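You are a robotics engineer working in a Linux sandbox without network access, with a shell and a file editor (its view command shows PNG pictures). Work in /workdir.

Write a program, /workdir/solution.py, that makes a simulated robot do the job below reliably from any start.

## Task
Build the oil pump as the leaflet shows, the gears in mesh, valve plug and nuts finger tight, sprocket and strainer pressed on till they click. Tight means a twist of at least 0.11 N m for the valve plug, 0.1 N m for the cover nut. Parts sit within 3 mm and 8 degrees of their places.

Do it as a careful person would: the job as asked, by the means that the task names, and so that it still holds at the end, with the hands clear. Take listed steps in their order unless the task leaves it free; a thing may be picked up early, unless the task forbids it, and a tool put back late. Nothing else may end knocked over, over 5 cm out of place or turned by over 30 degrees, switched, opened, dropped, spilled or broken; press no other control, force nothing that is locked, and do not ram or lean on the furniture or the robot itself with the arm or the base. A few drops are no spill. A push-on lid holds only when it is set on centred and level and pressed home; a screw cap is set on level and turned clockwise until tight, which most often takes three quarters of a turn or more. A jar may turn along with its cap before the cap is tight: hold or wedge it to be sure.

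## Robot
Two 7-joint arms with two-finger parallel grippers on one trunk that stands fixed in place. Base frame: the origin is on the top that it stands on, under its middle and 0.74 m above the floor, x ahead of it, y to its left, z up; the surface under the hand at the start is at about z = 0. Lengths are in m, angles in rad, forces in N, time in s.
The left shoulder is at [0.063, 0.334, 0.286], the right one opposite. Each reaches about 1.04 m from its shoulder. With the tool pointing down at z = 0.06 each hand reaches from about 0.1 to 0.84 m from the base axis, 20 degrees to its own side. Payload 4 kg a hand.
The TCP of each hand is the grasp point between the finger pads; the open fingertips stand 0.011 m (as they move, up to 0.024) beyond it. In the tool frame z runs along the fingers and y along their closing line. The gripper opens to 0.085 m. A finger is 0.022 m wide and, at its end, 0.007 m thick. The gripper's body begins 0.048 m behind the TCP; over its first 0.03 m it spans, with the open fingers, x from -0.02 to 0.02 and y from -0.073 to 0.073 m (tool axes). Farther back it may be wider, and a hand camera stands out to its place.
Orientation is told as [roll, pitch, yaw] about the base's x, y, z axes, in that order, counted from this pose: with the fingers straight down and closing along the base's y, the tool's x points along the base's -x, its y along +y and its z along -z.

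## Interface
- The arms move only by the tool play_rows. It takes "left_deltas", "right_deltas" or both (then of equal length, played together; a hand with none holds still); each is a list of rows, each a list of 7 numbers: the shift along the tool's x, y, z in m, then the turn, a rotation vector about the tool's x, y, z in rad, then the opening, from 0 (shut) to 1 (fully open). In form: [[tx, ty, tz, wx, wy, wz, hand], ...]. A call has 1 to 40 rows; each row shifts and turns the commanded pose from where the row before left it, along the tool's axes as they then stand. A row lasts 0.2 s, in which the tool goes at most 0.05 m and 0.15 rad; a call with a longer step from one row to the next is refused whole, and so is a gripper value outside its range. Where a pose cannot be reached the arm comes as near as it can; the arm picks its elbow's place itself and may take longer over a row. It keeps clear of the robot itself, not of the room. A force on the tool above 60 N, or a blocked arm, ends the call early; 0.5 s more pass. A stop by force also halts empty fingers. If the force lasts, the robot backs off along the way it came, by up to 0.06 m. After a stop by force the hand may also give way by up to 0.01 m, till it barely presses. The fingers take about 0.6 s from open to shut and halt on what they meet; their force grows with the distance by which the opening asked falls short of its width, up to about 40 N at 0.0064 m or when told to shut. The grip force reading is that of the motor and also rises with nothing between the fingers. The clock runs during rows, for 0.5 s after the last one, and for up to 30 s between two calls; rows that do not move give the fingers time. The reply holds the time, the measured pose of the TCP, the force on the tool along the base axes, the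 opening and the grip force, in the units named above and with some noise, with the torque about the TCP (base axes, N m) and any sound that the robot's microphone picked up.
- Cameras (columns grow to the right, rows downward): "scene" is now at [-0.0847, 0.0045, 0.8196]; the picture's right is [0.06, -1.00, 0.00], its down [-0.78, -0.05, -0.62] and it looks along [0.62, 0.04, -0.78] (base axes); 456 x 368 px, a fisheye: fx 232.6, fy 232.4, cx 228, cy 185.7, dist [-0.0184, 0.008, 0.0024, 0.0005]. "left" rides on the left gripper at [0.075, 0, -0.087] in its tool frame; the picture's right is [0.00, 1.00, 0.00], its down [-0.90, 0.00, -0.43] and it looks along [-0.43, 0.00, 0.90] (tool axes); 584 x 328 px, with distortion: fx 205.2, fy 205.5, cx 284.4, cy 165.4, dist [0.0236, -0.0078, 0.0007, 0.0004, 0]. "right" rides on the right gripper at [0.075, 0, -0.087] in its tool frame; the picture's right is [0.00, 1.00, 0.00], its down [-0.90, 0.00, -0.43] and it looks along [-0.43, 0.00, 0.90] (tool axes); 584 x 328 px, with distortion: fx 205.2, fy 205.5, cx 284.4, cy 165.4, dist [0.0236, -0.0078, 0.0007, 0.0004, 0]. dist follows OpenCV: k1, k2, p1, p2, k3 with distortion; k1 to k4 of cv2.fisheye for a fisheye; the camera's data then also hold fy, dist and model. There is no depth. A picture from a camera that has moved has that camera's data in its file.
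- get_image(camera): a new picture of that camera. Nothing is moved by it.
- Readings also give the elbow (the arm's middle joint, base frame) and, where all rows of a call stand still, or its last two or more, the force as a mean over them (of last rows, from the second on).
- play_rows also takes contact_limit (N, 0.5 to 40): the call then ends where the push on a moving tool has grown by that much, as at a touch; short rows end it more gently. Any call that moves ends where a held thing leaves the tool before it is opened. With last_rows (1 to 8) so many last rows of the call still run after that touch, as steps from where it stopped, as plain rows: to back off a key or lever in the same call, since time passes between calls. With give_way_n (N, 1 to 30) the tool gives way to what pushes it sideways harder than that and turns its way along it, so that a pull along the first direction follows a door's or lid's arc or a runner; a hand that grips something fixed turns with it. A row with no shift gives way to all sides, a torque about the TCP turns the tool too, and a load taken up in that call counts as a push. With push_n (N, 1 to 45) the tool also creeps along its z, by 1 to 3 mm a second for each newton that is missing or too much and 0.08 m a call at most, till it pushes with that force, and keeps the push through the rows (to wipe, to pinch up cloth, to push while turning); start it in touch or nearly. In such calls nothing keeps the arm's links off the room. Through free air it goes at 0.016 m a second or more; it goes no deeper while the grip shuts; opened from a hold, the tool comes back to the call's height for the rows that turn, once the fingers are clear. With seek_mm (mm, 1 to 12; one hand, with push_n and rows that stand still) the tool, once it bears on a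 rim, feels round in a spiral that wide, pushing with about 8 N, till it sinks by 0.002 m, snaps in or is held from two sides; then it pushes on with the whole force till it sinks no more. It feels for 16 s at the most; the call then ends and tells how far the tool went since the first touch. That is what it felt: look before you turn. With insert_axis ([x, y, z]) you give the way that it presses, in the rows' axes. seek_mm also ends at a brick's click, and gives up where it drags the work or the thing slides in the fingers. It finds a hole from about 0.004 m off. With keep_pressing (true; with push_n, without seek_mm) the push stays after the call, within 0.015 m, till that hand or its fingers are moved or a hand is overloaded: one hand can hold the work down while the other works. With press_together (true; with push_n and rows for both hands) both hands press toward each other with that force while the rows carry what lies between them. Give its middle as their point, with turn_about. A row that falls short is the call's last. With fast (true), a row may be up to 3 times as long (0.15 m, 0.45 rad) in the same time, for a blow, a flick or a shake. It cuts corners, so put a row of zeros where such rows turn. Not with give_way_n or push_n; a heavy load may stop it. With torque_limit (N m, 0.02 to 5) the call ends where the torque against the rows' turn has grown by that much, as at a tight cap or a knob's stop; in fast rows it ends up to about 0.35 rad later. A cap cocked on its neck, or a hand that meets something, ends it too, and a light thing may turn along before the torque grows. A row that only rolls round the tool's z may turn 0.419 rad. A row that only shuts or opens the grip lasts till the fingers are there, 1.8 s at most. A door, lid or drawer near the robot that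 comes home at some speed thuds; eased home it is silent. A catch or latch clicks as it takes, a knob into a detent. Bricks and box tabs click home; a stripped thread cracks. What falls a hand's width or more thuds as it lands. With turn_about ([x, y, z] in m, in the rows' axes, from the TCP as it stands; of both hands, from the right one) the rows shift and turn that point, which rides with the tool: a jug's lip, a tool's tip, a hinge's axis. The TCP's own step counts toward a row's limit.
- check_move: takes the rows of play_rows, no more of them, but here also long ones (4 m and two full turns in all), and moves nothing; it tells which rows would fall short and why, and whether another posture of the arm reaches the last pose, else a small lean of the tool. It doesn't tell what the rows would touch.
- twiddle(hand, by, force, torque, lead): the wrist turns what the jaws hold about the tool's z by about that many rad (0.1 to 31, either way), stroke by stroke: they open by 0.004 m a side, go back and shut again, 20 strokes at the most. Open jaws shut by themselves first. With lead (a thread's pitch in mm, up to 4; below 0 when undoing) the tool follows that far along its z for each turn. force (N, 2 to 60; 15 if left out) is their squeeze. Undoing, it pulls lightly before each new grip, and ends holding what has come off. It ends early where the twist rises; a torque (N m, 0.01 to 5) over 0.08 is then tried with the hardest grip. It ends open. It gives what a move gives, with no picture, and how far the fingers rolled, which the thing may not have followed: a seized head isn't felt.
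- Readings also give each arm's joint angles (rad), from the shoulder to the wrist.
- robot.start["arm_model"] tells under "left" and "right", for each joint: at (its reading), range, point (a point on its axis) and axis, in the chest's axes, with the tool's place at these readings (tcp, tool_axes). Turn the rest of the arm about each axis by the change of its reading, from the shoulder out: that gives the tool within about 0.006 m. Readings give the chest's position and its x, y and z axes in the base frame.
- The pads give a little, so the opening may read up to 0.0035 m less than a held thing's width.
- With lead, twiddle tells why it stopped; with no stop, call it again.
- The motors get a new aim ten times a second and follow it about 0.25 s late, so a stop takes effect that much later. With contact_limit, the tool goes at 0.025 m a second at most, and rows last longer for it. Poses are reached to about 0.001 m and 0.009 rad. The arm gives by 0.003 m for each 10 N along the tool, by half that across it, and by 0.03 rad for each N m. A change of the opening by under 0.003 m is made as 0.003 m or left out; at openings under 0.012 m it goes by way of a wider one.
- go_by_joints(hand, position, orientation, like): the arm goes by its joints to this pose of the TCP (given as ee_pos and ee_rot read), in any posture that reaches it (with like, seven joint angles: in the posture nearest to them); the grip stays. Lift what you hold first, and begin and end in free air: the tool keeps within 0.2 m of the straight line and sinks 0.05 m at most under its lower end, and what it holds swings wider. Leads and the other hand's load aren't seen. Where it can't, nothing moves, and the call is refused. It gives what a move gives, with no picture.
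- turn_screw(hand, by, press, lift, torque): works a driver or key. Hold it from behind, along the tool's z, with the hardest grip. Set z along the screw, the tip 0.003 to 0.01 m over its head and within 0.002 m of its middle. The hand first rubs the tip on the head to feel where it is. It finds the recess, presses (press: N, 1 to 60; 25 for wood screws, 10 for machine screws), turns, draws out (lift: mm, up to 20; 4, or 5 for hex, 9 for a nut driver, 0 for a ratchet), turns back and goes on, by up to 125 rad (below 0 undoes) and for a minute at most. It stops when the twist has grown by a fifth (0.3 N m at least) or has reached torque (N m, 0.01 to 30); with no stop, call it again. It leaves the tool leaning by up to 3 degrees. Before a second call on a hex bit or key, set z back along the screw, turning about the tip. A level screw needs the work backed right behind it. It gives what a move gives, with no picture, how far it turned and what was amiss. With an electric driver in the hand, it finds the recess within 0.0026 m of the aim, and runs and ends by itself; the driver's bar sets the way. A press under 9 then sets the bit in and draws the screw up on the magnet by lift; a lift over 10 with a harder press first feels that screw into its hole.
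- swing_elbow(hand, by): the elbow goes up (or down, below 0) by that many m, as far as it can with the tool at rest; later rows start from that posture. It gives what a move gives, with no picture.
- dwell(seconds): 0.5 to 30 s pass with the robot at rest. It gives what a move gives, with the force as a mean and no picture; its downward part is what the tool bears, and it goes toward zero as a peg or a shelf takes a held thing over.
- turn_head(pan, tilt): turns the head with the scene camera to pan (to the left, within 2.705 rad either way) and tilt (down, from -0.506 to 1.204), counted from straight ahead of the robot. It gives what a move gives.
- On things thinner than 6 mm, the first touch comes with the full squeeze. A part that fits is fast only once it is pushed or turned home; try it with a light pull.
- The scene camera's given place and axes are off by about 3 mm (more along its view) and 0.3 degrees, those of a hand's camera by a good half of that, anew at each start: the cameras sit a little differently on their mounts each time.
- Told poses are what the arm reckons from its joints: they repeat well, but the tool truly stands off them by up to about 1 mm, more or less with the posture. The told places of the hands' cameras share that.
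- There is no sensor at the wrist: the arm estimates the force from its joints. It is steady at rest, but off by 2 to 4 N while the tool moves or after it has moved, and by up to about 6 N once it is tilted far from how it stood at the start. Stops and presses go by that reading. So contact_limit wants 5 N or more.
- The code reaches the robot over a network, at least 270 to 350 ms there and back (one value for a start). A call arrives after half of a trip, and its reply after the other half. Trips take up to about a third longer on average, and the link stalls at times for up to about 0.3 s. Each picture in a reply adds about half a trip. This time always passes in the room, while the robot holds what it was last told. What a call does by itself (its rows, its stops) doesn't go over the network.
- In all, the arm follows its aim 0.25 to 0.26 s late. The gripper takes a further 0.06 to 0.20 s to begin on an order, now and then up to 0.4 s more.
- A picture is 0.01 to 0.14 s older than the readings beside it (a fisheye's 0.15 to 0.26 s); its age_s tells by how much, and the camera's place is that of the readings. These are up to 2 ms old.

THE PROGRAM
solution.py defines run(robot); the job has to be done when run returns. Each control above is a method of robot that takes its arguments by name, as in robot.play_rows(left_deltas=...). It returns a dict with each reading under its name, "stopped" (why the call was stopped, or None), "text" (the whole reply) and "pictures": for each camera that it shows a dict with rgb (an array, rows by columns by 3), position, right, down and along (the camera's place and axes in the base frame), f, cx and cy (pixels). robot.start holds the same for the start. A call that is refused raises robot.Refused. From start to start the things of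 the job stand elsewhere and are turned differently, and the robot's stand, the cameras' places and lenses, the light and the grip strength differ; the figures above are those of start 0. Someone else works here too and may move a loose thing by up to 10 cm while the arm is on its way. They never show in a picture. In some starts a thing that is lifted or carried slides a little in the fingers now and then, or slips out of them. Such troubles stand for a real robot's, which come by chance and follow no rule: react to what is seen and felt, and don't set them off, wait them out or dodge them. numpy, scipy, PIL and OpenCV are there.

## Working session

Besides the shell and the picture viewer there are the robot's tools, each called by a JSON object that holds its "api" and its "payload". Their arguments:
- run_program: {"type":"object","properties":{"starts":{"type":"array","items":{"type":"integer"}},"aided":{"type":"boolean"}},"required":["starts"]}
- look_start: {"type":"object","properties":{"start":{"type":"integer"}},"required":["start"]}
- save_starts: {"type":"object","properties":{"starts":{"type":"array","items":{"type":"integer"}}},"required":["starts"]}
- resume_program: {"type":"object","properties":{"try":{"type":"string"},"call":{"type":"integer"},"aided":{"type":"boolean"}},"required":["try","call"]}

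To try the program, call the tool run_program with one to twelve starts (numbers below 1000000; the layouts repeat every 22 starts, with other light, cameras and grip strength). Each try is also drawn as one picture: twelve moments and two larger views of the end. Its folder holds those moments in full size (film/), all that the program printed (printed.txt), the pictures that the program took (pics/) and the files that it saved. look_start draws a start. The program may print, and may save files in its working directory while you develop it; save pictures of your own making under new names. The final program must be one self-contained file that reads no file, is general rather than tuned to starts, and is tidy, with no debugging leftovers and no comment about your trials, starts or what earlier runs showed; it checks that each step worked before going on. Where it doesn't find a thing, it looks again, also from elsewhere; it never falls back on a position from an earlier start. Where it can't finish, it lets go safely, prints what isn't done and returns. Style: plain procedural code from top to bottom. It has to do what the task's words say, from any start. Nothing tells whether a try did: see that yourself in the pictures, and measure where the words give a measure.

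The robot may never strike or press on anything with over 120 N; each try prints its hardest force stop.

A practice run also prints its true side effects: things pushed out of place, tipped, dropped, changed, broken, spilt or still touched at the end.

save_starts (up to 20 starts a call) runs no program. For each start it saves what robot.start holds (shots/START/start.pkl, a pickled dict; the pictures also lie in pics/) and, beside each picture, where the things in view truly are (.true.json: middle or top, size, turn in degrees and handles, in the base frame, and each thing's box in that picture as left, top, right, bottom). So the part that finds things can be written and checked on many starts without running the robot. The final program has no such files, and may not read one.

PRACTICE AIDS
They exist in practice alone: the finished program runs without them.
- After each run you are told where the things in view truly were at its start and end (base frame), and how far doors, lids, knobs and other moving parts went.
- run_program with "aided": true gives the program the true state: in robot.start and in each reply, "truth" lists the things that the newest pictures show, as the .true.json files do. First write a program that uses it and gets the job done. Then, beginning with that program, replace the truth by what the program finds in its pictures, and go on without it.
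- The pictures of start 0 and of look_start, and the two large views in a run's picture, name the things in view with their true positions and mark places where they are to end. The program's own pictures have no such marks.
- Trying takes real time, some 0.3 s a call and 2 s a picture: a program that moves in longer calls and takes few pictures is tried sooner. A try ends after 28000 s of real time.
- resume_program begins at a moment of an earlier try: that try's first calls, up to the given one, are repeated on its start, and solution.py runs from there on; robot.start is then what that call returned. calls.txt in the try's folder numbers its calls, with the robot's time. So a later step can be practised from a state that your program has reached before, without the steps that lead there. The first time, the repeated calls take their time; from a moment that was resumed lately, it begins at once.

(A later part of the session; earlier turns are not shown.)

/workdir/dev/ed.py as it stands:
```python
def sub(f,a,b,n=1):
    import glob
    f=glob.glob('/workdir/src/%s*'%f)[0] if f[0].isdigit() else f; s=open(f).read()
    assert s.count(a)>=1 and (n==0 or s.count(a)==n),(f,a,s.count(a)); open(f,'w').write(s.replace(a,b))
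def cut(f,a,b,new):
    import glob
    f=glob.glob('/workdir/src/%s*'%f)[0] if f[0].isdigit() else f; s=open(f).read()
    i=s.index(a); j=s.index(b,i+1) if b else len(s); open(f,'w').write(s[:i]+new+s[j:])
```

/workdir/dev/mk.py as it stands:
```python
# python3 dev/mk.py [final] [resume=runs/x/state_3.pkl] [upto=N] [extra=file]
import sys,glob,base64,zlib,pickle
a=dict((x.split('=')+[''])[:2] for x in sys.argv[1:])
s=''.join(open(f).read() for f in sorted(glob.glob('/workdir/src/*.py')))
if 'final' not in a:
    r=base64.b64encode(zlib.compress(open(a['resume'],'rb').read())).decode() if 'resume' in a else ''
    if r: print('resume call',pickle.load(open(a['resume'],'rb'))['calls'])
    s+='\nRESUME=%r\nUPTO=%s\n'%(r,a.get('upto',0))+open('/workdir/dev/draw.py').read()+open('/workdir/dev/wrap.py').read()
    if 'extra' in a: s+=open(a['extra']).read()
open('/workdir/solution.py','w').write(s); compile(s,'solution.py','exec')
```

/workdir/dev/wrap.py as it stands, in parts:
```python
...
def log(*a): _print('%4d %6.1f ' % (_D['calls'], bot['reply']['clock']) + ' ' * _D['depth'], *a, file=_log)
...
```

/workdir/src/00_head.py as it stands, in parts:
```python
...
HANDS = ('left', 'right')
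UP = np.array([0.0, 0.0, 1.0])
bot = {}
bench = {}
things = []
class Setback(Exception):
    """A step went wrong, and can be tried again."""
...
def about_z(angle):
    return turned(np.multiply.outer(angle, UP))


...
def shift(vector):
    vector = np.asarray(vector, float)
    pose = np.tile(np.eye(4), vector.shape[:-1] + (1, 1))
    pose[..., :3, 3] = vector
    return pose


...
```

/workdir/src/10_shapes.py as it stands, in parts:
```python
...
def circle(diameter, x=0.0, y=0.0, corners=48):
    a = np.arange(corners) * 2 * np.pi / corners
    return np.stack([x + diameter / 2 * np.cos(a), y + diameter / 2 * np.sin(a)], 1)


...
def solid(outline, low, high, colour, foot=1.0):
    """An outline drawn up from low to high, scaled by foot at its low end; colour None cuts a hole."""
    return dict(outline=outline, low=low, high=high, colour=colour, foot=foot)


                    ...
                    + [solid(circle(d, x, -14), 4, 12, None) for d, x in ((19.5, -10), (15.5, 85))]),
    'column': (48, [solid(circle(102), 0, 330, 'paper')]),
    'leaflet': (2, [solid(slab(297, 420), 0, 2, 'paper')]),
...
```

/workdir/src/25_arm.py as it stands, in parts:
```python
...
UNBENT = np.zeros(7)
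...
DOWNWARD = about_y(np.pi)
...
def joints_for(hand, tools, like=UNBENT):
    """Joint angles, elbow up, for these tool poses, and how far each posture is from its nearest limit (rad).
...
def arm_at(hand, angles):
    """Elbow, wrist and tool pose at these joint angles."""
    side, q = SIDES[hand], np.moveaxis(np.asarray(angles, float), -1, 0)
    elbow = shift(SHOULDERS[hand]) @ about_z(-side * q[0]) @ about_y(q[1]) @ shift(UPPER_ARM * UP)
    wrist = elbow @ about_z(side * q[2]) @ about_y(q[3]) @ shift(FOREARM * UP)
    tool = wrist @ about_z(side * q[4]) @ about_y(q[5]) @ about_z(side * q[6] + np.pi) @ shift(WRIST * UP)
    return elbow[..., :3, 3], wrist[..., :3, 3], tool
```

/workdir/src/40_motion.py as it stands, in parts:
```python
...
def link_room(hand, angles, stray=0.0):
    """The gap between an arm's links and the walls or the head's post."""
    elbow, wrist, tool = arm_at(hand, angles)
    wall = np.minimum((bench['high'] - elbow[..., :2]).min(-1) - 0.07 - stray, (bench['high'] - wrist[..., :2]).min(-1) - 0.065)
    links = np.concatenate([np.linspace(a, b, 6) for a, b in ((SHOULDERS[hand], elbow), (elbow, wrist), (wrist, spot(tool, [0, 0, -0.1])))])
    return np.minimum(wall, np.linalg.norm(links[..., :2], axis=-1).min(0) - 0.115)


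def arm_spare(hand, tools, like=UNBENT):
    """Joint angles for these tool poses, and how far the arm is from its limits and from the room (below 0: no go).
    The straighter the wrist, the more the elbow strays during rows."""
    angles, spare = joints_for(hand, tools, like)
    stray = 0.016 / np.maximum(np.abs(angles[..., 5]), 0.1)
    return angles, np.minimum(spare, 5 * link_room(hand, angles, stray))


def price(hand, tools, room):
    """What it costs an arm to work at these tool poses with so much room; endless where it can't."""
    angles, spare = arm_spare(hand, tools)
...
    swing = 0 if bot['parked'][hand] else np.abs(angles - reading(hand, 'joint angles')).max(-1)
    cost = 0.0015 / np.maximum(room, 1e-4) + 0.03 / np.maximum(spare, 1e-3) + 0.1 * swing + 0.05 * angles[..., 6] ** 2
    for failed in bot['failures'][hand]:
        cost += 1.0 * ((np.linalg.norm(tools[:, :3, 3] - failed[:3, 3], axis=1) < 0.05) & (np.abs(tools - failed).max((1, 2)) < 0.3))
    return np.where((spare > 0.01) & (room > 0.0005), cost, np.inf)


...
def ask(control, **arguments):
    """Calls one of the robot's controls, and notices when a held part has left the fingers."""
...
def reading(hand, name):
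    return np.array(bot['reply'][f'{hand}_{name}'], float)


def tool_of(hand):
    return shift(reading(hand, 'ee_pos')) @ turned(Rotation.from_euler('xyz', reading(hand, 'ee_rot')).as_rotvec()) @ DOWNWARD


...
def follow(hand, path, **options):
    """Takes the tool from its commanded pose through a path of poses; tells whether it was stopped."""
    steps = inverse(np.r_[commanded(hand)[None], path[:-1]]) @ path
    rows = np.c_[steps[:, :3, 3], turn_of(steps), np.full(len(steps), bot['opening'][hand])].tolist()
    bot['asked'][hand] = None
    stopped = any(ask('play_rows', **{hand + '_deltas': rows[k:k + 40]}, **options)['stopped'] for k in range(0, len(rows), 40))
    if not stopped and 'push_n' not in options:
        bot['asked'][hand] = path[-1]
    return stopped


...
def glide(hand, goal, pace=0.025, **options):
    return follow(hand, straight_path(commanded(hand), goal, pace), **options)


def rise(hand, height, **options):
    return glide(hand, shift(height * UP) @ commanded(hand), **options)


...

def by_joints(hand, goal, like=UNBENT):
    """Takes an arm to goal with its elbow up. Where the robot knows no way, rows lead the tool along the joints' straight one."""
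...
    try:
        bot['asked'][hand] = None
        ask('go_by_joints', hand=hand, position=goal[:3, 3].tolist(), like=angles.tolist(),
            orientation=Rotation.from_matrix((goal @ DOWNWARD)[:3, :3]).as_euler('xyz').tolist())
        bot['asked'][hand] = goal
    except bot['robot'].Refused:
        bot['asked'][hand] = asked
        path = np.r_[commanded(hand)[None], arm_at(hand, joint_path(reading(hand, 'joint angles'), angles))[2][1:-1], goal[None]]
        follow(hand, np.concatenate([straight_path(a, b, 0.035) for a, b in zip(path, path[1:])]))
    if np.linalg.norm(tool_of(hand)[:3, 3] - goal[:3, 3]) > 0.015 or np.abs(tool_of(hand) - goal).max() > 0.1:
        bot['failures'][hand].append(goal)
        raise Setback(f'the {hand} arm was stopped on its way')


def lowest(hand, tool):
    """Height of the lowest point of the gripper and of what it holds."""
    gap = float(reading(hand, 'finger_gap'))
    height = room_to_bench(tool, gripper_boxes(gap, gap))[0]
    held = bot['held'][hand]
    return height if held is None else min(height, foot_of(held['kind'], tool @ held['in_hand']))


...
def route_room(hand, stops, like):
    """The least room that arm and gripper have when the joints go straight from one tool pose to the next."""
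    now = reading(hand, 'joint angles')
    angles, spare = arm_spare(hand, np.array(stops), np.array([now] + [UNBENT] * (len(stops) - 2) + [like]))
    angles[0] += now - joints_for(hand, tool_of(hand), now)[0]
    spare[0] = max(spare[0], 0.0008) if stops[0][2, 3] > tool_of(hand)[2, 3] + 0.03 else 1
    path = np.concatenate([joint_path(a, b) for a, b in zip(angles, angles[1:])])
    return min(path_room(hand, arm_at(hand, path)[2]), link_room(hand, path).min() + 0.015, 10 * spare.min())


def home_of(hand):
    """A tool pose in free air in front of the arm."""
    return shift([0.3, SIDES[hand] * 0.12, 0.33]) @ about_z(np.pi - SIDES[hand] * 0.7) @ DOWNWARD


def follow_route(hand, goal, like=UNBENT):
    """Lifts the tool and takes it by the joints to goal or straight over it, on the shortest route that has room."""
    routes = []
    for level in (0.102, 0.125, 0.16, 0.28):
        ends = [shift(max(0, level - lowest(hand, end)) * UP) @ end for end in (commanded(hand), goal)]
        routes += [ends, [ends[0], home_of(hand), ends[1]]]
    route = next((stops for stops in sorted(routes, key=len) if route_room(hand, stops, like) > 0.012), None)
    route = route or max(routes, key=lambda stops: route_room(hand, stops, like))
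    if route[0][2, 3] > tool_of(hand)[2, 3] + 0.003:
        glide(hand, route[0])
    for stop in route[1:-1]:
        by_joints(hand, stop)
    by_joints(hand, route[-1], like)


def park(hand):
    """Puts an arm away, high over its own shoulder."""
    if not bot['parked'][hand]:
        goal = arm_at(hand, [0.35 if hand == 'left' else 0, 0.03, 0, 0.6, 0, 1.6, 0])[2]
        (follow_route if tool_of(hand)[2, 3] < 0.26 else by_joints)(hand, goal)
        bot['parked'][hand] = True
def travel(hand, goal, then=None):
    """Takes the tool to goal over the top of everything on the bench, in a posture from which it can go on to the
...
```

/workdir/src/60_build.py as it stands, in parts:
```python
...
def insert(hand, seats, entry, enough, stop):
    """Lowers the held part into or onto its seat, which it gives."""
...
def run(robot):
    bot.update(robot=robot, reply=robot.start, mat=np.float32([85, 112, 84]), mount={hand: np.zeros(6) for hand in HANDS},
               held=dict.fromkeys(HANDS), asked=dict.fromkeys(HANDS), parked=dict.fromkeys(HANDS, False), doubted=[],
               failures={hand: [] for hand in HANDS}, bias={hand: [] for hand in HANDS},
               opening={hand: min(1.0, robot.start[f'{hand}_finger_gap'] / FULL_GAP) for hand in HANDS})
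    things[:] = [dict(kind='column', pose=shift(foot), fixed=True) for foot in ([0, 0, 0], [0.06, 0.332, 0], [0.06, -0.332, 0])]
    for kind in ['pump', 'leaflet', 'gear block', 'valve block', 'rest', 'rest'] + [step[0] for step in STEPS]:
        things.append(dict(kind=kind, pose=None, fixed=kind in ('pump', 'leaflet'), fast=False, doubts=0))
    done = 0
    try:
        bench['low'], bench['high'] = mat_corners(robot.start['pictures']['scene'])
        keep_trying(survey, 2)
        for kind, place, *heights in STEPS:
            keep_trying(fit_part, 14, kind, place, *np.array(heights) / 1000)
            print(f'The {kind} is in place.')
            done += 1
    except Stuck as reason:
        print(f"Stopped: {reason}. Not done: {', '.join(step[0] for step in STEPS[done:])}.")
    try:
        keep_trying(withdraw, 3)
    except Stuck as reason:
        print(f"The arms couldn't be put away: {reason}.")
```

```bash
cd /workdir && python3 - <<'E'
import sys; sys.path.insert(0,'dev')
from ed import *
sub('10',"solid(circle(102), 0, 330, 'paper')","solid(circle(102), 0, 430, 'paper')")
sub('40','''    spare = np.minimum(spare, arm_spare(hand, shift(np.maximum(0.15 - tools[:, 2, 3], 0)[:, None] * UP) @ tools, angles)[1])
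''','''    for over, height in ((tools, 0.16), (tools @ shift(-0.045 * UP * (tools[:, 2:3, 3] < 0.08)), 0.13)):
        spare = np.minimum(spare, arm_spare(hand, shift(np.maximum(height - over[:, 2:3, 3], 0) * UP) @ over, angles)[1])
''')
sub('40','''    stopped = any(ask('play_rows', **{hand + '_deltas': rows[k:k + 40]}, **options)['stopped'] for k in range(0, len(rows), 40))
''','''    stopped = bool(ask('play_rows', **{hand + '_deltas': rows}, **options)['stopped'])
    if bench['high'][1] - reading(hand, 'elbow')[1] < 0.078:
        ask('swing_elbow', hand=hand, by=0.2)
''')
sub('40','''    """Takes the tool from its commanded pose through a path of poses; tells whether it was stopped."""''','''    """Takes the tool from its commanded pose through a path of poses; tells whether it was stopped.
    An elbow that has strayed toward the wall is raised again."""''')
cut('40','def by_joints','def lowest','''def by_joints(hand, goal, like=UNBENT, halvings=3):
    """Takes an arm to goal with its elbow up. Where the robot knows no way, it goes in two halves."""
    angles, asked = joints_for(hand, goal, like)[0], bot['asked'][hand]
    try:
        bot['asked'][hand] = None
        ask('go_by_joints', hand=hand, position=goal[:3, 3].tolist(), like=angles.tolist(),
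            orientation=Rotation.from_matrix((goal @ DOWNWARD)[:3, :3]).as_euler('xyz').tolist())
    except bot['robot'].Refused:
        bot['asked'][hand] = asked
        if not halvings:
            raise
        halfway = (angles + reading(hand, 'joint angles')) / 2
        by_joints(hand, arm_at(hand, halfway)[2], halfway, halvings - 1)
        return by_joints(hand, goal, like, halvings - 1)
    if np.linalg.norm(tool_of(hand)[:3, 3] - goal[:3, 3]) > 0.015 or np.abs(tool_of(hand) - goal).max() > 0.1:
        bot['failures'][hand].append(goal)
        raise Setback(f'the {hand} arm was stopped on its way')
    bot['asked'][hand] = bot['arrived'][hand] = goal


''')
sub('40','''    spare[0] = max(spare[0], 0.0008) if stops[0][2, 3] > tool_of(hand)[2, 3] + 0.03 else 1
''','''    strained_lift = spare[0] < 0 and stops[0][2, 3] > tool_of(hand)[2, 3] + 0.03
''')
sub('40','''link_room(hand, path).min() + 0.015, 10 * spare.min())''','''link_room(hand, path).min() + 0.015, 10 * spare[1:].min()) - 0.02 * strained_lift''')
sub('40','''key=lambda stops: route_room(hand, stops, like))''','''key=lambda stops: route_room(hand, stops, like) - 0.03 * stops[0][2, 3])''')
sub('40','''    for stop in route[1:-1]:
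        by_joints(hand, stop)
    by_joints(hand, route[-1], like)
''','''    try:
        for stop in route[1:-1]:
            by_joints(hand, stop)
        by_joints(hand, route[-1], like)
    except bot['robot'].Refused:
        bot['failures'][hand].append(goal)
        glide(hand, bot['arrived'][hand], contact_limit=10)
        by_joints(hand, home_of(hand))
        raise Setback(f'the {hand} arm found no way') from None
''')
sub('60',"parked=dict.fromkeys(HANDS, False), doubted=[],","parked=dict.fromkeys(HANDS, False), arrived={}, doubted=[],")
sub('60',"""    things[:] = [dict(kind='column'""","""    bot['arrived'] = {hand: tool_of(hand) for hand in HANDS}
    things[:] = [dict(kind='column'""")
sub('60',"arrived={}, doubted","doubted")
E
python3 dev/mk.py resume=runs/025_start17/state_13.pkl; grep -n "REFUSED" -A1 runs/025_start{9,21,16,17}/log.txt | grep -v "^--" | cut -c1-200 | head -30
```

```text
resume call 555
runs/025_start9/log.txt:984: 508 1681.5      REFUSED go_by_joints it found no way there; nothing moved
runs/025_start9/log.txt-985- 509 1690.7        . play_r r 40r [-23.3  36.5  11.1]  (405.7 197.5 155.8 t175.0 y-211.4) gap 47.6 F [ 0.1 -0.6 -1.3]  
runs/025_start9/log.txt:1033: 536 1759.1     REFUSED go_by_joints it found no way there; nothing moved
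runs/025_start9/log.txt-1034- 537 1768.3       . play_r r 40r [-110.7  280.3  -51.4]  (622.2 42.4 389.3 t126.9 y-128.3) gap 47.3 F [ 1.  -0.9  0.1]  
runs/025_start21/log.txt:334: 178  372.5     REFUSED go_by_joints it found no way there; nothing moved
runs/025_start21/log.txt-335- 179  381.7       . play_r l 40r [ 221.6 -107.4   35. ]  (283.4 -126.9 229.9 t134.1 y-256.2) gap 12.0 F [-0.2  1.8  1. ]  
runs/025_start21/log.txt:1200: 616 1741.3      REFUSED go_by_joints it found no way there; nothing moved
runs/025_start21/log.txt-1201- 617 1751.5        . play_r l 40r [-208.8 -341.8 -270.7]  (443.5 41.9 293.8 t159.5 y-219.5) gap 16.7 F [-1.3  0.6 -0.6]  
runs/025_start21/log.txt:1254: 647 1826.6      REFUSED go_by_joints it found no way there; nothing moved
runs/025_start21/log.txt-1255- 648 1835.9        . play_r l 40r [  -1.3 -282.4  -39.4]  (616.3 109.0 408.4 t125.2 y-208.8) gap 15.6 F [-2.2  1.4  1. ]  
runs/025_start21/log.txt:1313: 681 1925.8      REFUSED go_by_joints it found no way there; nothing moved
runs/025_start21/log.txt-1314- 682 1935.3        . play_r r 40r [ 11.7 179.7  72.9]  (613.8 49.0 368.0 t121.2 y-52.0) gap 14.8 F [2.9 1.  0.2]  
runs/025_start16/log.txt:1158: 599 1461.1       REFUSED go_by_joints it found no way there; nothing moved
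runs/025_start16/log.txt-1159- 600 1470.2         . play_r r 40r [ 88.3 332.1  87.4]  (476.5 128.8 342.9 t127.0 y-115.3) gap 13.1 F [0.5 2.5 2.2]  
runs/025_start16/log.txt:1335: 702 1831.9      REFUSED go_by_joints it found no way there; nothing moved
runs/025_start16/log.txt-1336- 703 1841.0        . play_r l 40r [-155.3 -325.5 -238.7]  (490.8 58.9 303.1 t151.8 y-216.1) gap 15.6 F [1.1 1.4 0. ]  
runs/025_start16/log.txt:1395: 735 1909.9      REFUSED go_by_joints it found no way there; nothing moved
runs/025_start16/log.txt-1396- 736 1919.2        . play_r r 40r [-253.3   72.2  -74.5]  (163.0 22.5 174.8 t153.9 y-185.3) gap 13.1 F [ 0.9 -0.2 -1.3]  
runs/025_start16/log.txt:1716: 906 2534.6     REFUSED go_by_joints it found no way there; nothing moved
runs/025_start16/log.txt-1717- 907 2543.8       . play_r l 40r [247.  324.7 -58.6]  (598.7 -91.8 480.9 t107.2 y121.6) gap 46.7 F [-0.9  0.6 -0.3] E89 
runs/025_start17/log.txt:728: 377 1038.0      REFUSED go_by_joints it found no way there; nothing moved
runs/025_start17/log.txt-729- 378 1046.1        . play_r r 34r [-372.   173.9  589. ]  (417.9 -408.1 126.3 t179.9 y-209.7) gap 26.0 F [-0.1 -0.4 -0.1]  
runs/025_start17/log.txt:1100: 576 1886.8     REFUSED go_by_joints it found no way there; nothing moved
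runs/025_start17/log.txt-1101- 577 1888.6       . play_r r 40r [  -96.8 -1087.6   391.3]  (132.7 252.6 216.8 t149.0 y-106.5) gap 47.5 F [1.1 0.6 1.3]  right hand out of reach, approached as far as the
runs/025_start17/log.txt:1111: 582 1891.7   REFUSED go_by_joints it found no way there; nothing moved
runs/025_start17/log.txt-1112- 583 1894.7     . play_r r 40r [ 329.8 -902.   113.5]  (132.2 252.9 219.9 t149.3 y-102.8) gap 47.5 F [ 0.4 -0.4  0.4]  right hand out of reach, approached as far as the a
runs/025_start17/log.txt:1127: 591 1900.7   REFUSED go_by_joints it found no way there; nothing moved
runs/025_start17/log.txt-1128- 592 1903.6     . play_r r 40r [ 470.1 -884.2  105.9]  (139.3 270.7 216.5 t151.7 y-93.8) gap 47.5 F [ 0.   0.8 -0.4]  right hand out of reach, approached as far as the ar
runs/025_start17/log.txt:1140: 599 1910.3   REFUSED go_by_joints it found no way there; nothing moved
runs/025_start17/log.txt-1141- 600 1911.7     . play_r r 40r [  162.1 -1104.2   399.8]  (141.4 277.7 218.6 t152.3 y-90.0) gap 47.5 F [0.9 0.3 0.2]  right hand out of reach, approached as far as the ar
```

```bash
cd /workdir && cat > dev/x_swing.py <<'E'
_withdraw = withdraw
def withdraw():
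    goal = shift([0.3, 0.1, 0.2]) @ about_z(np.pi - 0.7) @ DOWNWARD
    travel('left', goal)
    for by in (-0.03, 0.2, 0.2):
        ask('swing_elbow', hand='left', by=by); log('ELBOW', reading('left', 'elbow'), reading('left', 'joint angles'), bot['reply']['text'][:200])
        rise('left', 0.01); log('ELBOW', reading('left', 'elbow'))
    _withdraw()
E
python3 dev/mk.py resume=runs/025_start17/state_13.pkl extra=dev/x_swing.py
```

```text
resume call 555
```

{"api": "resume_program", "payload": {"try": "025_start17", "call": 555, "aided": true}}

```text
start 17: the program ran to its end; ended at 1941 s after 52 calls; force stops 0; side effects: none; picture: runs/026_start17/film.png
truly, at the start (base frame, m): idler gear middle [0.206, -0.134, 0.012], turned 179.0 degrees; drive gear middle [0.143, -0.021, 0.037], turned -118.0 degrees; red gasket middle [0.377, 0.059, 0.017], turned -111.0 degrees; pump cover middle [0.448, -0.095, 0.011], turned -47.0 degrees; cover nut middle [0.298, -0.354, 0.017], turned 11.0 degrees; cover nut middle [0.493, -0.452, 0.005], turned 7.0 degrees; cover nut middle [0.405, -0.446, 0.005], turned -75.0 degrees; cover nut middle [0.407, -0.269, 0.005], turned -96.0 degrees; drive sprocket middle [0.314, -0.579, 0.01], turned -121.0 degrees; pickup strainer middle [0.148, 0.231, 0.016], turned 152.0 degrees; leaflet middle [0.628, -0.179, 0.133], turned -92.0 degrees; gasket rest middle [0.377, 0.059, 0.008], turned -111.0 degrees; cover rest middle [0.379, -0.377, 0.008], turned -90.0 degrees; valve block middle [0.27, -0.424, 0.012], turned -90.0 degrees; gear block middle [0.257, 0.103, 0.008], turned -90.0 degrees
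truly, at the end (base frame, m): pump cover middle [0.287, -0.162, 0.064], turned -90.0 degrees; cover nut middle [0.258, -0.2, 0.068], turned 173.0 degrees; cover nut middle [0.316, -0.124, 0.068], turned 142.0 degrees; cover nut middle [0.258, -0.124, 0.068], turned -171.0 degrees; drive sprocket middle [0.287, -0.147, 0.084], turned -23.0 degrees; pickup strainer middle [0.287, -0.07, 0.057], turned -32.0 degrees
clock 1941 cpu 5 calls 607 placed 14 setbacks 0
```

```bash
cd /workdir; grep -v "picture\|load_on" runs/026_start17/log.txt | sed -n '24,$p' | cut -c1-250
```

```text
 564 1855.0     < look [0.1476 0.2319 0.0167] left 0.0950 = <3> [0.6s]
 564 1855.0    < inspect = <3> [1.4s]
 564 1855.0        near strainer(135.2 206.8 7.4 t71.1 y-11.8) s0.55  true-est [-0.3  0.2 -0.8] tilt 71/71
 564 1855.0        missing []
 564 1855.0    < is_doubtful strainer(135.2 206.8 7.4 t71.1 y-11.8) s0.55 = False [0.0s]
 564 1855.0    < plan_direct strainer(135.2 206.8 7.4 t71.1 y-11.8) s0.55 <24> = plan[left c3.05 w47.8 gap54.8 (3.1 -13.1 65.6 t134.2 y-76.8)] [0.2s]
 564 1855.0    > grasp strainer(135.2 206.8 7.4 t71.1 y-11.8) s0.55 plan[left c3.05 w47.8 gap54.8 (3.1 -13.1 65.6 t134.2 y-76.8)] <3>
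 565 1858.3       . play_r l 2r [0. 0. 0.]  (122.2 246.6 181.7 t151.4 y-209.9) gap 54.8 F [-0.4  0.9 -0.1]  
 566 1861.0       . go_by_ l   (300.1 120.0 329.9 t179.9 y-220.0) gap 54.8 F [-3.6  1.9  0.5]  
 567 1865.2       . go_by_ l   (193.0 265.5 138.9 t144.5 y-107.9) gap 54.8 F [-0.1 -0.6  1.1]  
 568 1868.5       . play_r l 3r [21.1 29.5 50.7] {'contact_limit': 10} (192.7 265.3 77.0 t144.5 y-107.9) gap 54.8 F [-0.2 -0.2  0.6]  
 570 1870.3       . play_r l 1r [-0.2  0.3 14.8]  (185.6 261.5 64.3 t144.1 y-108.5) gap 54.8 F [-0.4  1.  -0.1]  
 571 1872.3       . play_r l 2r [ 0. -0. 30.] {'contact_limit': 7} (169.1 254.0 40.5 t144.1 y-108.5) gap 54.8 F [-0.1  1.2  0.8]  
 572 1874.0       . play_r l 2r [ 0. -0. -0.]  (169.2 254.2 40.8 t144.0 y-108.5) gap 48.0 F [0.  1.  3.7]  
 573 1874.0     < note_grip strainer(135.2 206.8 7.6 t71.2 y-12.0) s0.55 {} = 0.6306 [0.0s]
 573 1874.0         in_hand (-36.9 -0.0 56.0 t134.2 y-71.4) -> (-37.0 0.0 55.9 t134.2 y-71.4) shown (-37.1 0.0 55.9 t134.2 y-71.4)  true-est [ 0.   0.1 -1.3] tilt 72/71
 574 1876.2       . play_r l 4r [-13.6 -19.  -32.5]  (168.9 254.7 79.9 t144.2 y-108.4) gap 48.0 F [-0.6  0.5  0.7]  
 574 1876.2    < grasp = None [0.5s]
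 574 1876.2   < fetch = left [2.9s]
 574 1876.2   > insert left <24> 0.0125 0.0070 0.0000
 574 1876.2    > aim left <24> 0.0125 0.0000
 575 1878.2       . play_r l 3r [-21.2 -29.7 -50.8]  (169.5 254.4 142.7 t144.4 y-108.3) gap 48.0 F [-1.5  1.3 -0.5]  
 576 1883.2       . go_by_ l   (299.8 119.3 330.9 t179.9 y-220.1) gap 48.0 F [-2.   0.3  0.2]  
 577 1883.2     REFUSED go_by_joints it found no way there; nothing moved
 578 1887.5       . go_by_ l   (499.9 73.4 247.8 t143.3 y-229.7) gap 48.0 F [-3.1 -0.1 -1.1]  
 579 1887.5     REFUSED go_by_joints it found no way there; nothing moved
 580 1890.3       . go_by_ l   (451.8 -9.6 203.5 t138.0 y-249.0) gap 48.0 F [-1.5  1.4 -0.2]  
 581 1892.7       . go_by_ l   (286.9 -55.8 167.7 t134.1 y88.1) gap 48.0 F [ 0.5  0.5 -0.9]  
 581 1892.7     TIGHT route 0.0104 (287.0 -56.1 118.5 t134.2 y88.0)
 582 1895.5       . play_r l 2r [-35.1   0.   34.2] {'contact_limit': 10} (287.0 -56.3 118.0 t134.2 y87.9) gap 48.0 F [-0.1  1.5  0.6]  
 583 1895.5     < has_slid strainer(135.2 206.8 7.6 t71.2 y-12.0) s0.55 {} = False [0.1s]
 583 1895.5         in_hand (-37.0 0.0 55.9 t134.2 y-71.4) -> (-37.0 0.0 55.9 t134.2 y-71.4) shown (-37.1 0.0 55.9 t134.2 y-71.4)  true-est [-0.5 -0.4 -0.4] tilt 1/0
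 583 1895.5    < aim = (287.3 -69.7 28.5 t0.0 y164.7) [0.8s]
 584 1897.3      . play_r l 1r [-4.1 -0.8  2.9]  (287.8 -55.4 113.8 t134.2 y88.0) gap 48.0 F [-0.2  0.8  0.4]  
 585 1899.0      . play_r l 1r [-14.    0.   13.6] {'contact_limit': 7} (287.9 -55.4 95.7 t134.0 y87.8) gap 48.0 F [-0.8  0.6  5.1]  
 585 1899.0   < insert = (287.3 -69.7 28.5 t0.0 y164.7) [0.8s]
 585 1899.0   > press_home left strainer(286.5 -70.6 52.7 t0.1 y164.7) s0.55
 586 1901.4      . play_r l 8r [ 0. -0. -0.] {'push_n': 15, 'insert_axis': [-0.719, 0.002, 0.695]} (287.8 -55.5 95.3 t133.6 y87.8) gap 48.0 F [-2.2  3.8 16. ]  
 587 1903.8      . play_r l 8r [0. 0. 0.] {'push_n': 30, 'insert_axis': [-0.724, 0.005, 0.689]} (287.2 -54.9 93.9 t132.8 y87.8) gap 48.0 F [-5.1  7.5 29. ]  heard: snap
 588 1905.0      . play_r l 1r [ 5.3 -0.  -4.9]  (287.2 -54.9 94.1 t133.6 y87.9) gap 47.5 F [-3.8  3.2 13. ]  
 588 1905.0    > let_go left strainer(286.5 -70.6 52.7 t0.1 y164.7) s0.55
 589 1906.8       . play_r l 2r [0. 0. 0.]  (287.1 -54.8 94.0 t133.6 y87.9) gap 55.2 F [-0.6  0.2  1.4]  
 590 1908.0       . play_r l 2r [ 29.   -0.2 -27.6]  (288.8 -55.4 129.3 t134.2 y87.9) gap 55.2 F [-2.9 -0.5  0.3]  
 590 1908.0    < let_go = None [0.0s]
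 590 1908.0   < press_home = True [0.0s]
 590 1908.0   > height_in_pump strainer(287.0 -69.9 28.8 t0.7 y164.7) s0.55 (287.3 -69.7 28.5 t0.0 y164.7) left
 591 1909.4       . play_r l 2r [ 34.8  -0.3 -33.2]  (288.4 -56.2 177.3 t134.2 y88.0) gap 55.2 F [ 0.1  1.4 -0.5]  
 592 1914.8       . go_by_ l   (245.0 3.6 180.5 t179.8 y-240.3) gap 55.2 F [-2.5  1.8 -0.7]  
 593 1915.8       . play_r l 1r [ 0.  0. 19.]  (245.0 3.4 161.3 t179.7 y-240.2) gap 55.2 F [-1.9  1.1  0.1]  
 594 1917.5       . play_r l 2r [ 0. -0.  0.]  (245.0 3.6 161.5 t179.9 y-239.8) gap 85.2 F [-2.2  0.  -0.3]  
 596 1920.1       . play_r l 5r [ 75. -75.   0.]  (348.2 -23.2 160.9 t179.8 y-239.8) gap 85.2 F [-2.7  1.2 -1.1]  
 598 1922.8       . play_r l 6r [  0. 150.   0.]  (217.2 -98.5 161.0 t179.9 y-239.8) gap 85.2 F [ 0.   1.5 -1.8]  
 599 1922.8    < look [ 0.2873 -0.0697  0.0863] left = <3> [0.6s]
 599 1922.8   < height_in_pump = 0.0012 [0.7s]
 599 1922.8        strainer(286.2 -70.0 29.7 t0.0 y164.2) s0.69  true-est [ 0.8  0.  -1.6] tilt 0/0
 599 1922.8  < fit_part = None [4.5s]
 599 1922.8  PRINT The strainer is in place.
 600 1926.3    . play_r l 9r [-102.3 -187.9  -38.7]  (299.3 100.6 200.5 t179.7 y-220.1) gap 85.2 F [-2.4 -2.  -0.7]  
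 601 1929.6    . swing_ l  {'by': -0.03} (299.6 99.9 200.2 t179.8 y-220.2) gap 85.2 F [-2.2 -2.1  0.1]  
 601 1929.6  ELBOW [0.037  0.1598 0.67  ] [ 1.766  0.403  1.339  2.049 -0.459  1.047  0.499] clock: 1929.6
left_ee_pos: [0.2996, 0.0999, 0.2002]
left_ee_rot: [0.002, -0.002, 2.44]
left_wrist_force: [-2.2, -2.1, 0.1]
left_wrist_torque: [0.17, -0.42, 0.12]
left_finger_gap: 0.0852
left_grasp_for
 602 1930.6    . play_r l 1r [ -0.  -0. -10.]  (300.0 100.3 210.0 t179.7 y-220.2) gap 85.2 F [-1.7 -0.6 -0.5]  
 602 1930.6  ELBOW [0.0348 0.168  0.6742]
 603 1933.1    . swing_ l  {'by': 0.2} (300.2 100.5 210.0 t179.8 y-220.2) gap 85.2 F [-0.5  0.   0. ]  
 603 1933.1  ELBOW [0.0899 0.2509 0.6981] [ 1.285  0.192  0.621  2.018 -0.138  0.972  0.108] clock: 1933.1
left_ee_pos: [0.3002, 0.1005, 0.21]
left_ee_rot: [0.002, -0.002, 2.44]
left_wrist_force: [-0.5, 0.0, 0.0]
left_wrist_torque: [-0.1, -0.16, 0.01]
left_finger_gap: 0.0852
left_grasp_force:
 604 1934.1    . play_r l 1r [ -0.  -0. -10.]  (299.5 100.4 220.4 t179.7 y-220.2) gap 85.2 F [-0.5  0.2 -0.6]  
 604 1934.1  ELBOW [0.0872 0.258  0.7   ]
 605 1935.2    . swing_ l  {'by': 0.2} (299.7 100.6 220.0 t179.8 y-220.2) gap 85.2 F [-0.5  0.1 -0.5]  
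 605 1935.2  ELBOW [0.0879 0.258  0.6991] [ 1.29   0.176  0.623  1.998 -0.124  1.005  0.094] clock: 1935.2
left_ee_pos: [0.2997, 0.1006, 0.22]
left_ee_rot: [0.002, -0.002, 2.44]
left_wrist_force: [-0.5, 0.1, -0.5]
left_wrist_torque: [-0.02, -0.22, 0.14]
left_finger_gap: 0.0852
left_grasp_forc
 606 1936.3    . play_r l 1r [ -0.  -0. -10.]  (300.3 99.8 230.0 t179.8 y-220.2) gap 85.2 F [-1.2 -0.2 -1.5]  
 606 1936.3  ELBOW [0.0861 0.263  0.7   ]
 607 1940.8    . go_by_ l   (475.5 178.5 770.8 t127.9 y-200.2) gap 85.2 F [-2.3  1.8 -4.1]  
```

```bash
cd /workdir && python3 dev/mk.py && nproc && free -g && df -h /workdir | tail -1 && du -sh runs && cat dev/sum.py
```

```text
2
               total        used        free      shared  buff/cache   available
Mem:               3           0           3           0           0           3
Swap:              0           0           0
/dev/vda        252G  5.2G   76G   7% /
3.7G	runs
# short summary of runs
import sys,re,glob
for d in sorted(sum([glob.glob('/workdir/runs/%s*'%(a if '_' in a else a+'_')) if '_' not in a else ['/workdir/runs/'+a] for a in sys.argv[1:]],[])):
    out=[];cur=[]
    for l in open(d+'/log.txt'):
        m=re.match(r' *(\d+) +(\S+) +(.*)',l)
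        if not m: out.append(l.rstrip()); continue
        n,t,s=m.groups()
        if s.startswith('> feel_in'): cur.append('feel')
        if s.startswith('> set_down'): cur.append('down')
        if s.startswith(('> hunt','> press_on','> screw_off','> hold_by','> drag')): cur.append(s.split()[1]+'@'+n)
        if 'leant' in s or 'REFUSED' in s or 'CRASH' in s: cur.append('!!%s %s'%(n,s[-150:]))
        if 'heard' in s: cur.append(re.search(r'heard: *(\w+)',s)[1])
        if s.startswith('in_hand'):
            m=re.search(r'true-est \[(.*)\] tilt (\S+)/(\S+)',s)
            if m and (max(abs(float(x)) for x in m[1].split())>2.2 or abs(float(m[2])-float(m[3]))>4): cur.append('SLID@%s[%s]t%s/%s'%(n,re.sub(' +',' ',m[1]),m[2],m[3]))
        if s.startswith('< height_in'): h=s.split()[3]; cur.append('h%.1f'%(float(h)*1e3) if h!='None' else 'hNone')
        if s.startswith('< has_slid') and '= True' in s: cur.append('slid@'+n)
        if s.startswith('valve ['): cur.append('v'+re.sub(' +',' ',s[6:]))
        if s.startswith('SUSPECT 1'): cur.append('sus@'+n)
        if s.startswith('DROP'): cur.append('DROP@'+n)
        if s.startswith('TIGHT route -'): cur.append('tight%.0f@%s'%(1e3*float(s.split()[2]),n))
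        if s.startswith('PRINT Trying'): cur.append('{%s@%s}'%(s[20:-1],n))
        if s.startswith('PRINT The'): out.append('%s:%s'%(s.split()[2][:4],','.join(cur))); cur=[]
        elif s.startswith('PRINT St'): out.append(','.join(cur)+' '+s[6:70]); cur=[]
    print(d.split('/')[-1],t+'s',' | '.join(out+cur))
```

{"api": "run_program", "payload": {"starts": [111,112,113,114,115,116], "aided": true}}

```text
start 111: the program ran to its end; ended at 1946 s after 625 calls; force stops 0; side effects: none; picture: runs/027_start111/film.png
truly, at the start (base frame, m): idler spindle middle [0.332, 0.274, 0.023], turned 4.0 degrees; drive gear middle [0.405, 0.302, 0.037], turned 11.0 degrees; relief spring middle [0.267, -0.058, 0.012], turned -153.0 degrees; red gasket middle [0.309, 0.414, 0.017], turned -74.0 degrees; pump cover middle [0.34, 0.186, 0.016], turned 97.0 degrees; valve plug middle [0.438, 0.0, 0.011], turned -95.0 degrees; cover nut middle [0.41, 0.117, 0.005], turned 162.0 degrees; cover nut middle [0.271, -0.12, 0.005], turned -16.0 degrees; drive sprocket middle [0.106, 0.033, 0.01], turned 35.0 degrees; pickup strainer middle [0.445, 0.504, 0.016], turned -128.0 degrees; gasket rest middle [0.309, 0.414, 0.008], turned -74.0 degrees; cover rest middle [0.329, -0.027, 0.008], turned -90.0 degrees; leaflet middle [0.573, 0.153, 0.133], turned -93.0 degrees; gear block middle [0.207, 0.453, 0.008], turned -90.0 degrees; valve block middle [0.195, -0.083, 0.012], turned -90.0 degrees
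truly, at the end (base frame, m): red gasket middle [0.237, 0.187, 0.053], turned 90.0 degrees; pump cover middle [0.237, 0.188, 0.064], turned -90.0 degrees; valve plug middle [0.237, 0.106, 0.069], turned -120.0 degrees; cover nut middle [0.208, 0.15, 0.068], turned 113.0 degrees; cover nut middle [0.208, 0.226, 0.068], turned 51.0 degrees; cover nut middle [0.266, 0.226, 0.068], turned -157.0 degrees; cover nut middle [0.266, 0.15, 0.068], turned -143.0 degrees; drive sprocket middle [0.237, 0.203, 0.084], turned 37.0 degrees; pickup strainer middle [0.237, 0.28, 0.057], turned -151.0 degrees
clock 1946 cpu 121 calls 625 placed 14 setbacks 1

start 112: the program ran to its end; ended at 2304 s after 769 calls; force stops 0; side effects: none; picture: runs/027_start112/film.png
truly, at the start (base frame, m): idler spindle middle [0.352, 0.145, 0.023], turned -55.0 degrees; idler gear middle [0.299, 0.29, 0.018], turned 138.0 degrees; drive gear middle [0.276, 0.578, 0.037], turned 117.0 degrees; red gasket middle [0.303, 0.331, 0.025], turned -89.0 degrees; pump cover middle [0.321, -0.179, 0.02], turned -45.0 degrees; drive sprocket middle [0.25, -0.058, 0.016], turned 84.0 degrees; pickup strainer middle [0.006, 0.428, 0.016], turned -126.0 degrees; leaflet middle [0.492, 0.13, 0.133], turned -93.0 degrees; cover rest middle [0.292, -0.09, 0.008], turned -122.0 degrees; gasket rest middle [0.3, 0.348, 0.008], turned -86.0 degrees; valve block middle [0.162, -0.127, 0.012], turned -90.0 degrees; gear block middle [0.157, 0.403, 0.008], turned -90.0 degrees
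truly, at the end (base frame, m): red gasket middle [0.187, 0.138, 0.053], turned -90.0 degrees; pump cover middle [0.186, 0.138, 0.064], turned -90.0 degrees; cover nut middle [0.158, 0.176, 0.068], turned -8.0 degrees; cover nut middle [0.216, 0.176, 0.068], turned -128.0 degrees; drive sprocket middle [0.187, 0.153, 0.084], turned -31.0 degrees; pickup strainer middle [0.187, 0.23, 0.057], turned -71.0 degrees
clock 2303 cpu 160 calls 769 placed 14 setbacks 5

start 113: the program ran to its end; ended at 1988 s after 629 calls; force stops 0; side effects: none; picture: runs/027_start113/film.png
truly, at the start (base frame, m): idler gear middle [0.15, 0.107, 0.012], turned 107.0 degrees; drive gear middle [0.181, 0.016, 0.037], turned 117.0 degrees; relief spring middle [0.219, -0.307, 0.012], turned 27.0 degrees; red gasket middle [0.394, 0.078, 0.017], turned -83.0 degrees; pump cover middle [0.401, -0.214, 0.011], turned -4.0 degrees; valve plug middle [0.414, -0.061, 0.011], turned 50.0 degrees; cover nut middle [0.353, -0.377, 0.01], turned -140.0 degrees; cover nut middle [0.422, -0.567, 0.005], turned 150.0 degrees; cover nut middle [0.409, -0.299, 0.005], turned 163.0 degrees; cover nut middle [0.373, -0.287, 0.005], turned 173.0 degrees; drive sprocket middle [0.383, -0.498, 0.01], turned 162.0 degrees; pickup strainer middle [0.475, 0.208, 0.016], turned -96.0 degrees; cover rest middle [0.374, -0.389, 0.008], turned -99.0 degrees; valve block middle [0.262, -0.427, 0.012], turned -90.0 degrees; leaflet middle [0.61, -0.081, 0.133], turned -86.0 degrees; gasket rest middle [0.394, 0.078, 0.008], turned -83.0 degrees
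truly, at the end (base frame, m): pump cover middle [0.287, -0.162, 0.064], turned -90.0 degrees; valve plug middle [0.287, -0.244, 0.069], turned 15.0 degrees; cover nut middle [0.258, -0.2, 0.068], turned 111.0 degrees; cover nut middle [0.316, -0.2, 0.068], turned 23.0 degrees; cover nut middle [0.316, -0.124, 0.068], turned 21.0 degrees; cover nut middle [0.258, -0.124, 0.068], turned 7.0 degrees; drive sprocket middle [0.287, -0.147, 0.084], turned -143.0 degrees; pickup strainer middle [0.287, -0.07, 0.057], turned -37.0 degrees
clock 1988 cpu 121 calls 629 placed 14 setbacks 0

start 114: the program ran to its end; ended at 1790 s after 554 calls; force stops 0; side effects: none; picture: runs/027_start114/film.png
truly, at the start (base frame, m): idler gear middle [0.435, 0.133, 0.012], turned -106.0 degrees; drive gear middle [0.346, 0.253, 0.037], turned 64.0 degrees; relief piston middle [0.393, -0.2, 0.012], turned -30.0 degrees; red gasket middle [0.366, 0.034, 0.017], turned -95.0 degrees; pump cover middle [0.376, -0.39, 0.027], turned -85.0 degrees; cover nut middle [0.344, -0.472, 0.005], turned 30.0 degrees; cover nut middle [0.493, -0.362, 0.005], turned 147.0 degrees; cover nut middle [0.435, -0.262, 0.005], turned -61.0 degrees; drive sprocket middle [0.26, -0.469, 0.022], turned -113.0 degrees; pickup strainer middle [0.453, -0.167, 0.016], turned 151.0 degrees; leaflet middle [0.63, -0.141, 0.133], turned -90.0 degrees; gasket rest middle [0.366, 0.034, 0.008], turned -95.0 degrees; cover rest middle [0.376, -0.39, 0.008], turned -85.0 degrees; valve block middle [0.252, -0.459, 0.012], turned -91.0 degrees; gear block middle [0.257, 0.103, 0.008], turned -90.0 degrees
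truly, at the end (base frame, m): red gasket middle [0.287, -0.162, 0.053], turned -90.0 degrees; pump cover middle [0.287, -0.162, 0.064], turned -90.0 degrees; cover nut middle [0.316, -0.124, 0.068], turned -101.0 degrees; cover nut middle [0.258, -0.124, 0.068], turned 140.0 degrees; drive sprocket middle [0.287, -0.146, 0.084], turned -23.0 degrees; pickup strainer middle [0.287, -0.07, 0.057], turned -160.0 degrees
clock 1790 cpu 107 calls 554 placed 14 setbacks 2

start 115: the program ran to its end; ended at 1996 s after 645 calls; force stops 0; side effects: none; picture: runs/027_start115/film.png
truly, at the start (base frame, m): idler gear middle [0.338, 0.186, 0.012], turned -84.0 degrees; drive gear middle [0.414, -0.119, 0.037], turned 151.0 degrees; relief piston middle [0.484, -0.401, 0.012], turned 55.0 degrees; red gasket middle [0.428, 0.073, 0.017], turned -120.0 degrees; pump cover middle [0.444, -0.267, 0.011], turned 112.0 degrees; cover nut middle [0.285, -0.322, 0.005], turned 84.0 degrees; cover nut middle [0.533, -0.343, 0.005], turned 131.0 degrees; cover nut middle [0.277, -0.396, 0.017], turned -49.0 degrees; cover nut middle [0.362, -0.277, 0.005], turned -173.0 degrees; drive sprocket middle [0.317, -0.531, 0.013], turned -59.0 degrees; pickup strainer middle [0.136, -0.076, 0.016], turned 83.0 degrees; cover rest middle [0.379, -0.377, 0.008], turned -90.0 degrees; valve block middle [0.263, -0.464, 0.012], turned -94.0 degrees; leaflet middle [0.63, -0.081, 0.133], turned -90.0 degrees; gasket rest middle [0.428, 0.073, 0.008], turned -120.0 degrees; gear block middle [0.257, 0.103, 0.008], turned -90.0 degrees
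truly, at the end (base frame, m): pump cover middle [0.287, -0.162, 0.064], turned -90.0 degrees; cover nut middle [0.258, -0.124, 0.068], turned 52.0 degrees; drive sprocket middle [0.287, -0.146, 0.084], turned -32.0 degrees; pickup strainer middle [0.287, -0.07, 0.057], turned 6.0 degrees
clock 1996 cpu 124 calls 645 placed 14 setbacks 2

start 116: the program ran to its end; ended at 514 s after 224 calls; force stops 0; side effects: none; picture: runs/027_start116/film.png
truly, at the start (base frame, m): idler gear middle [0.364, -0.034, 0.017], turned -13.0 degrees; drive gear middle [0.247, -0.018, 0.037], turned -125.0 degrees; relief spring middle [0.397, -0.263, 0.012], turned 68.0 degrees; red gasket middle [0.37, 0.076, 0.017], turned -94.0 degrees; pump cover middle [0.412, -0.492, 0.011], turned -63.0 degrees; cover nut middle [0.337, -0.123, 0.015], turned 82.0 degrees; cover nut middle [0.455, -0.362, 0.005], turned -19.0 degrees; cover nut middle [0.319, -0.439, 0.008], turned 88.0 degrees; pickup strainer middle [0.176, 0.217, 0.016], turned 168.0 degrees; leaflet middle [0.606, -0.141, 0.133], turned -93.0 degrees; cover rest middle [0.379, -0.377, 0.008], turned -90.0 degrees; valve block middle [0.272, -0.437, 0.012], turned -91.0 degrees; gasket rest middle [0.37, 0.076, 0.008], turned -94.0 degrees
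truly, at the end (base frame, m): idler gear middle [0.364, -0.034, 0.017], turned -13.0 degrees; drive gear middle [0.247, -0.018, 0.037], turned -125.0 degrees; relief spring middle [0.397, -0.263, 0.012], turned 68.0 degrees; red gasket middle [0.37, 0.076, 0.017], turned -94.0 degrees; pump cover middle [0.412, -0.492, 0.011], turned -63.0 degrees; valve plug middle [0.185, -0.249, 0.011], turned -102.0 degrees; cover nut middle [0.337, -0.123, 0.015], turned 82.0 degrees; cover nut middle [0.455, -0.362, 0.005], turned -19.0 degrees; pickup strainer middle [0.176, 0.217, 0.016], turned 168.0 degrees
clock 513 cpu 106 calls 224 placed 0 setbacks 14 Stopped: it went wrong too often. Not done: spindle, idler gear, drive gear, piston, spring, plug, gasket, cover, nut, nut, nut, nut, sprocket, strainer.
```

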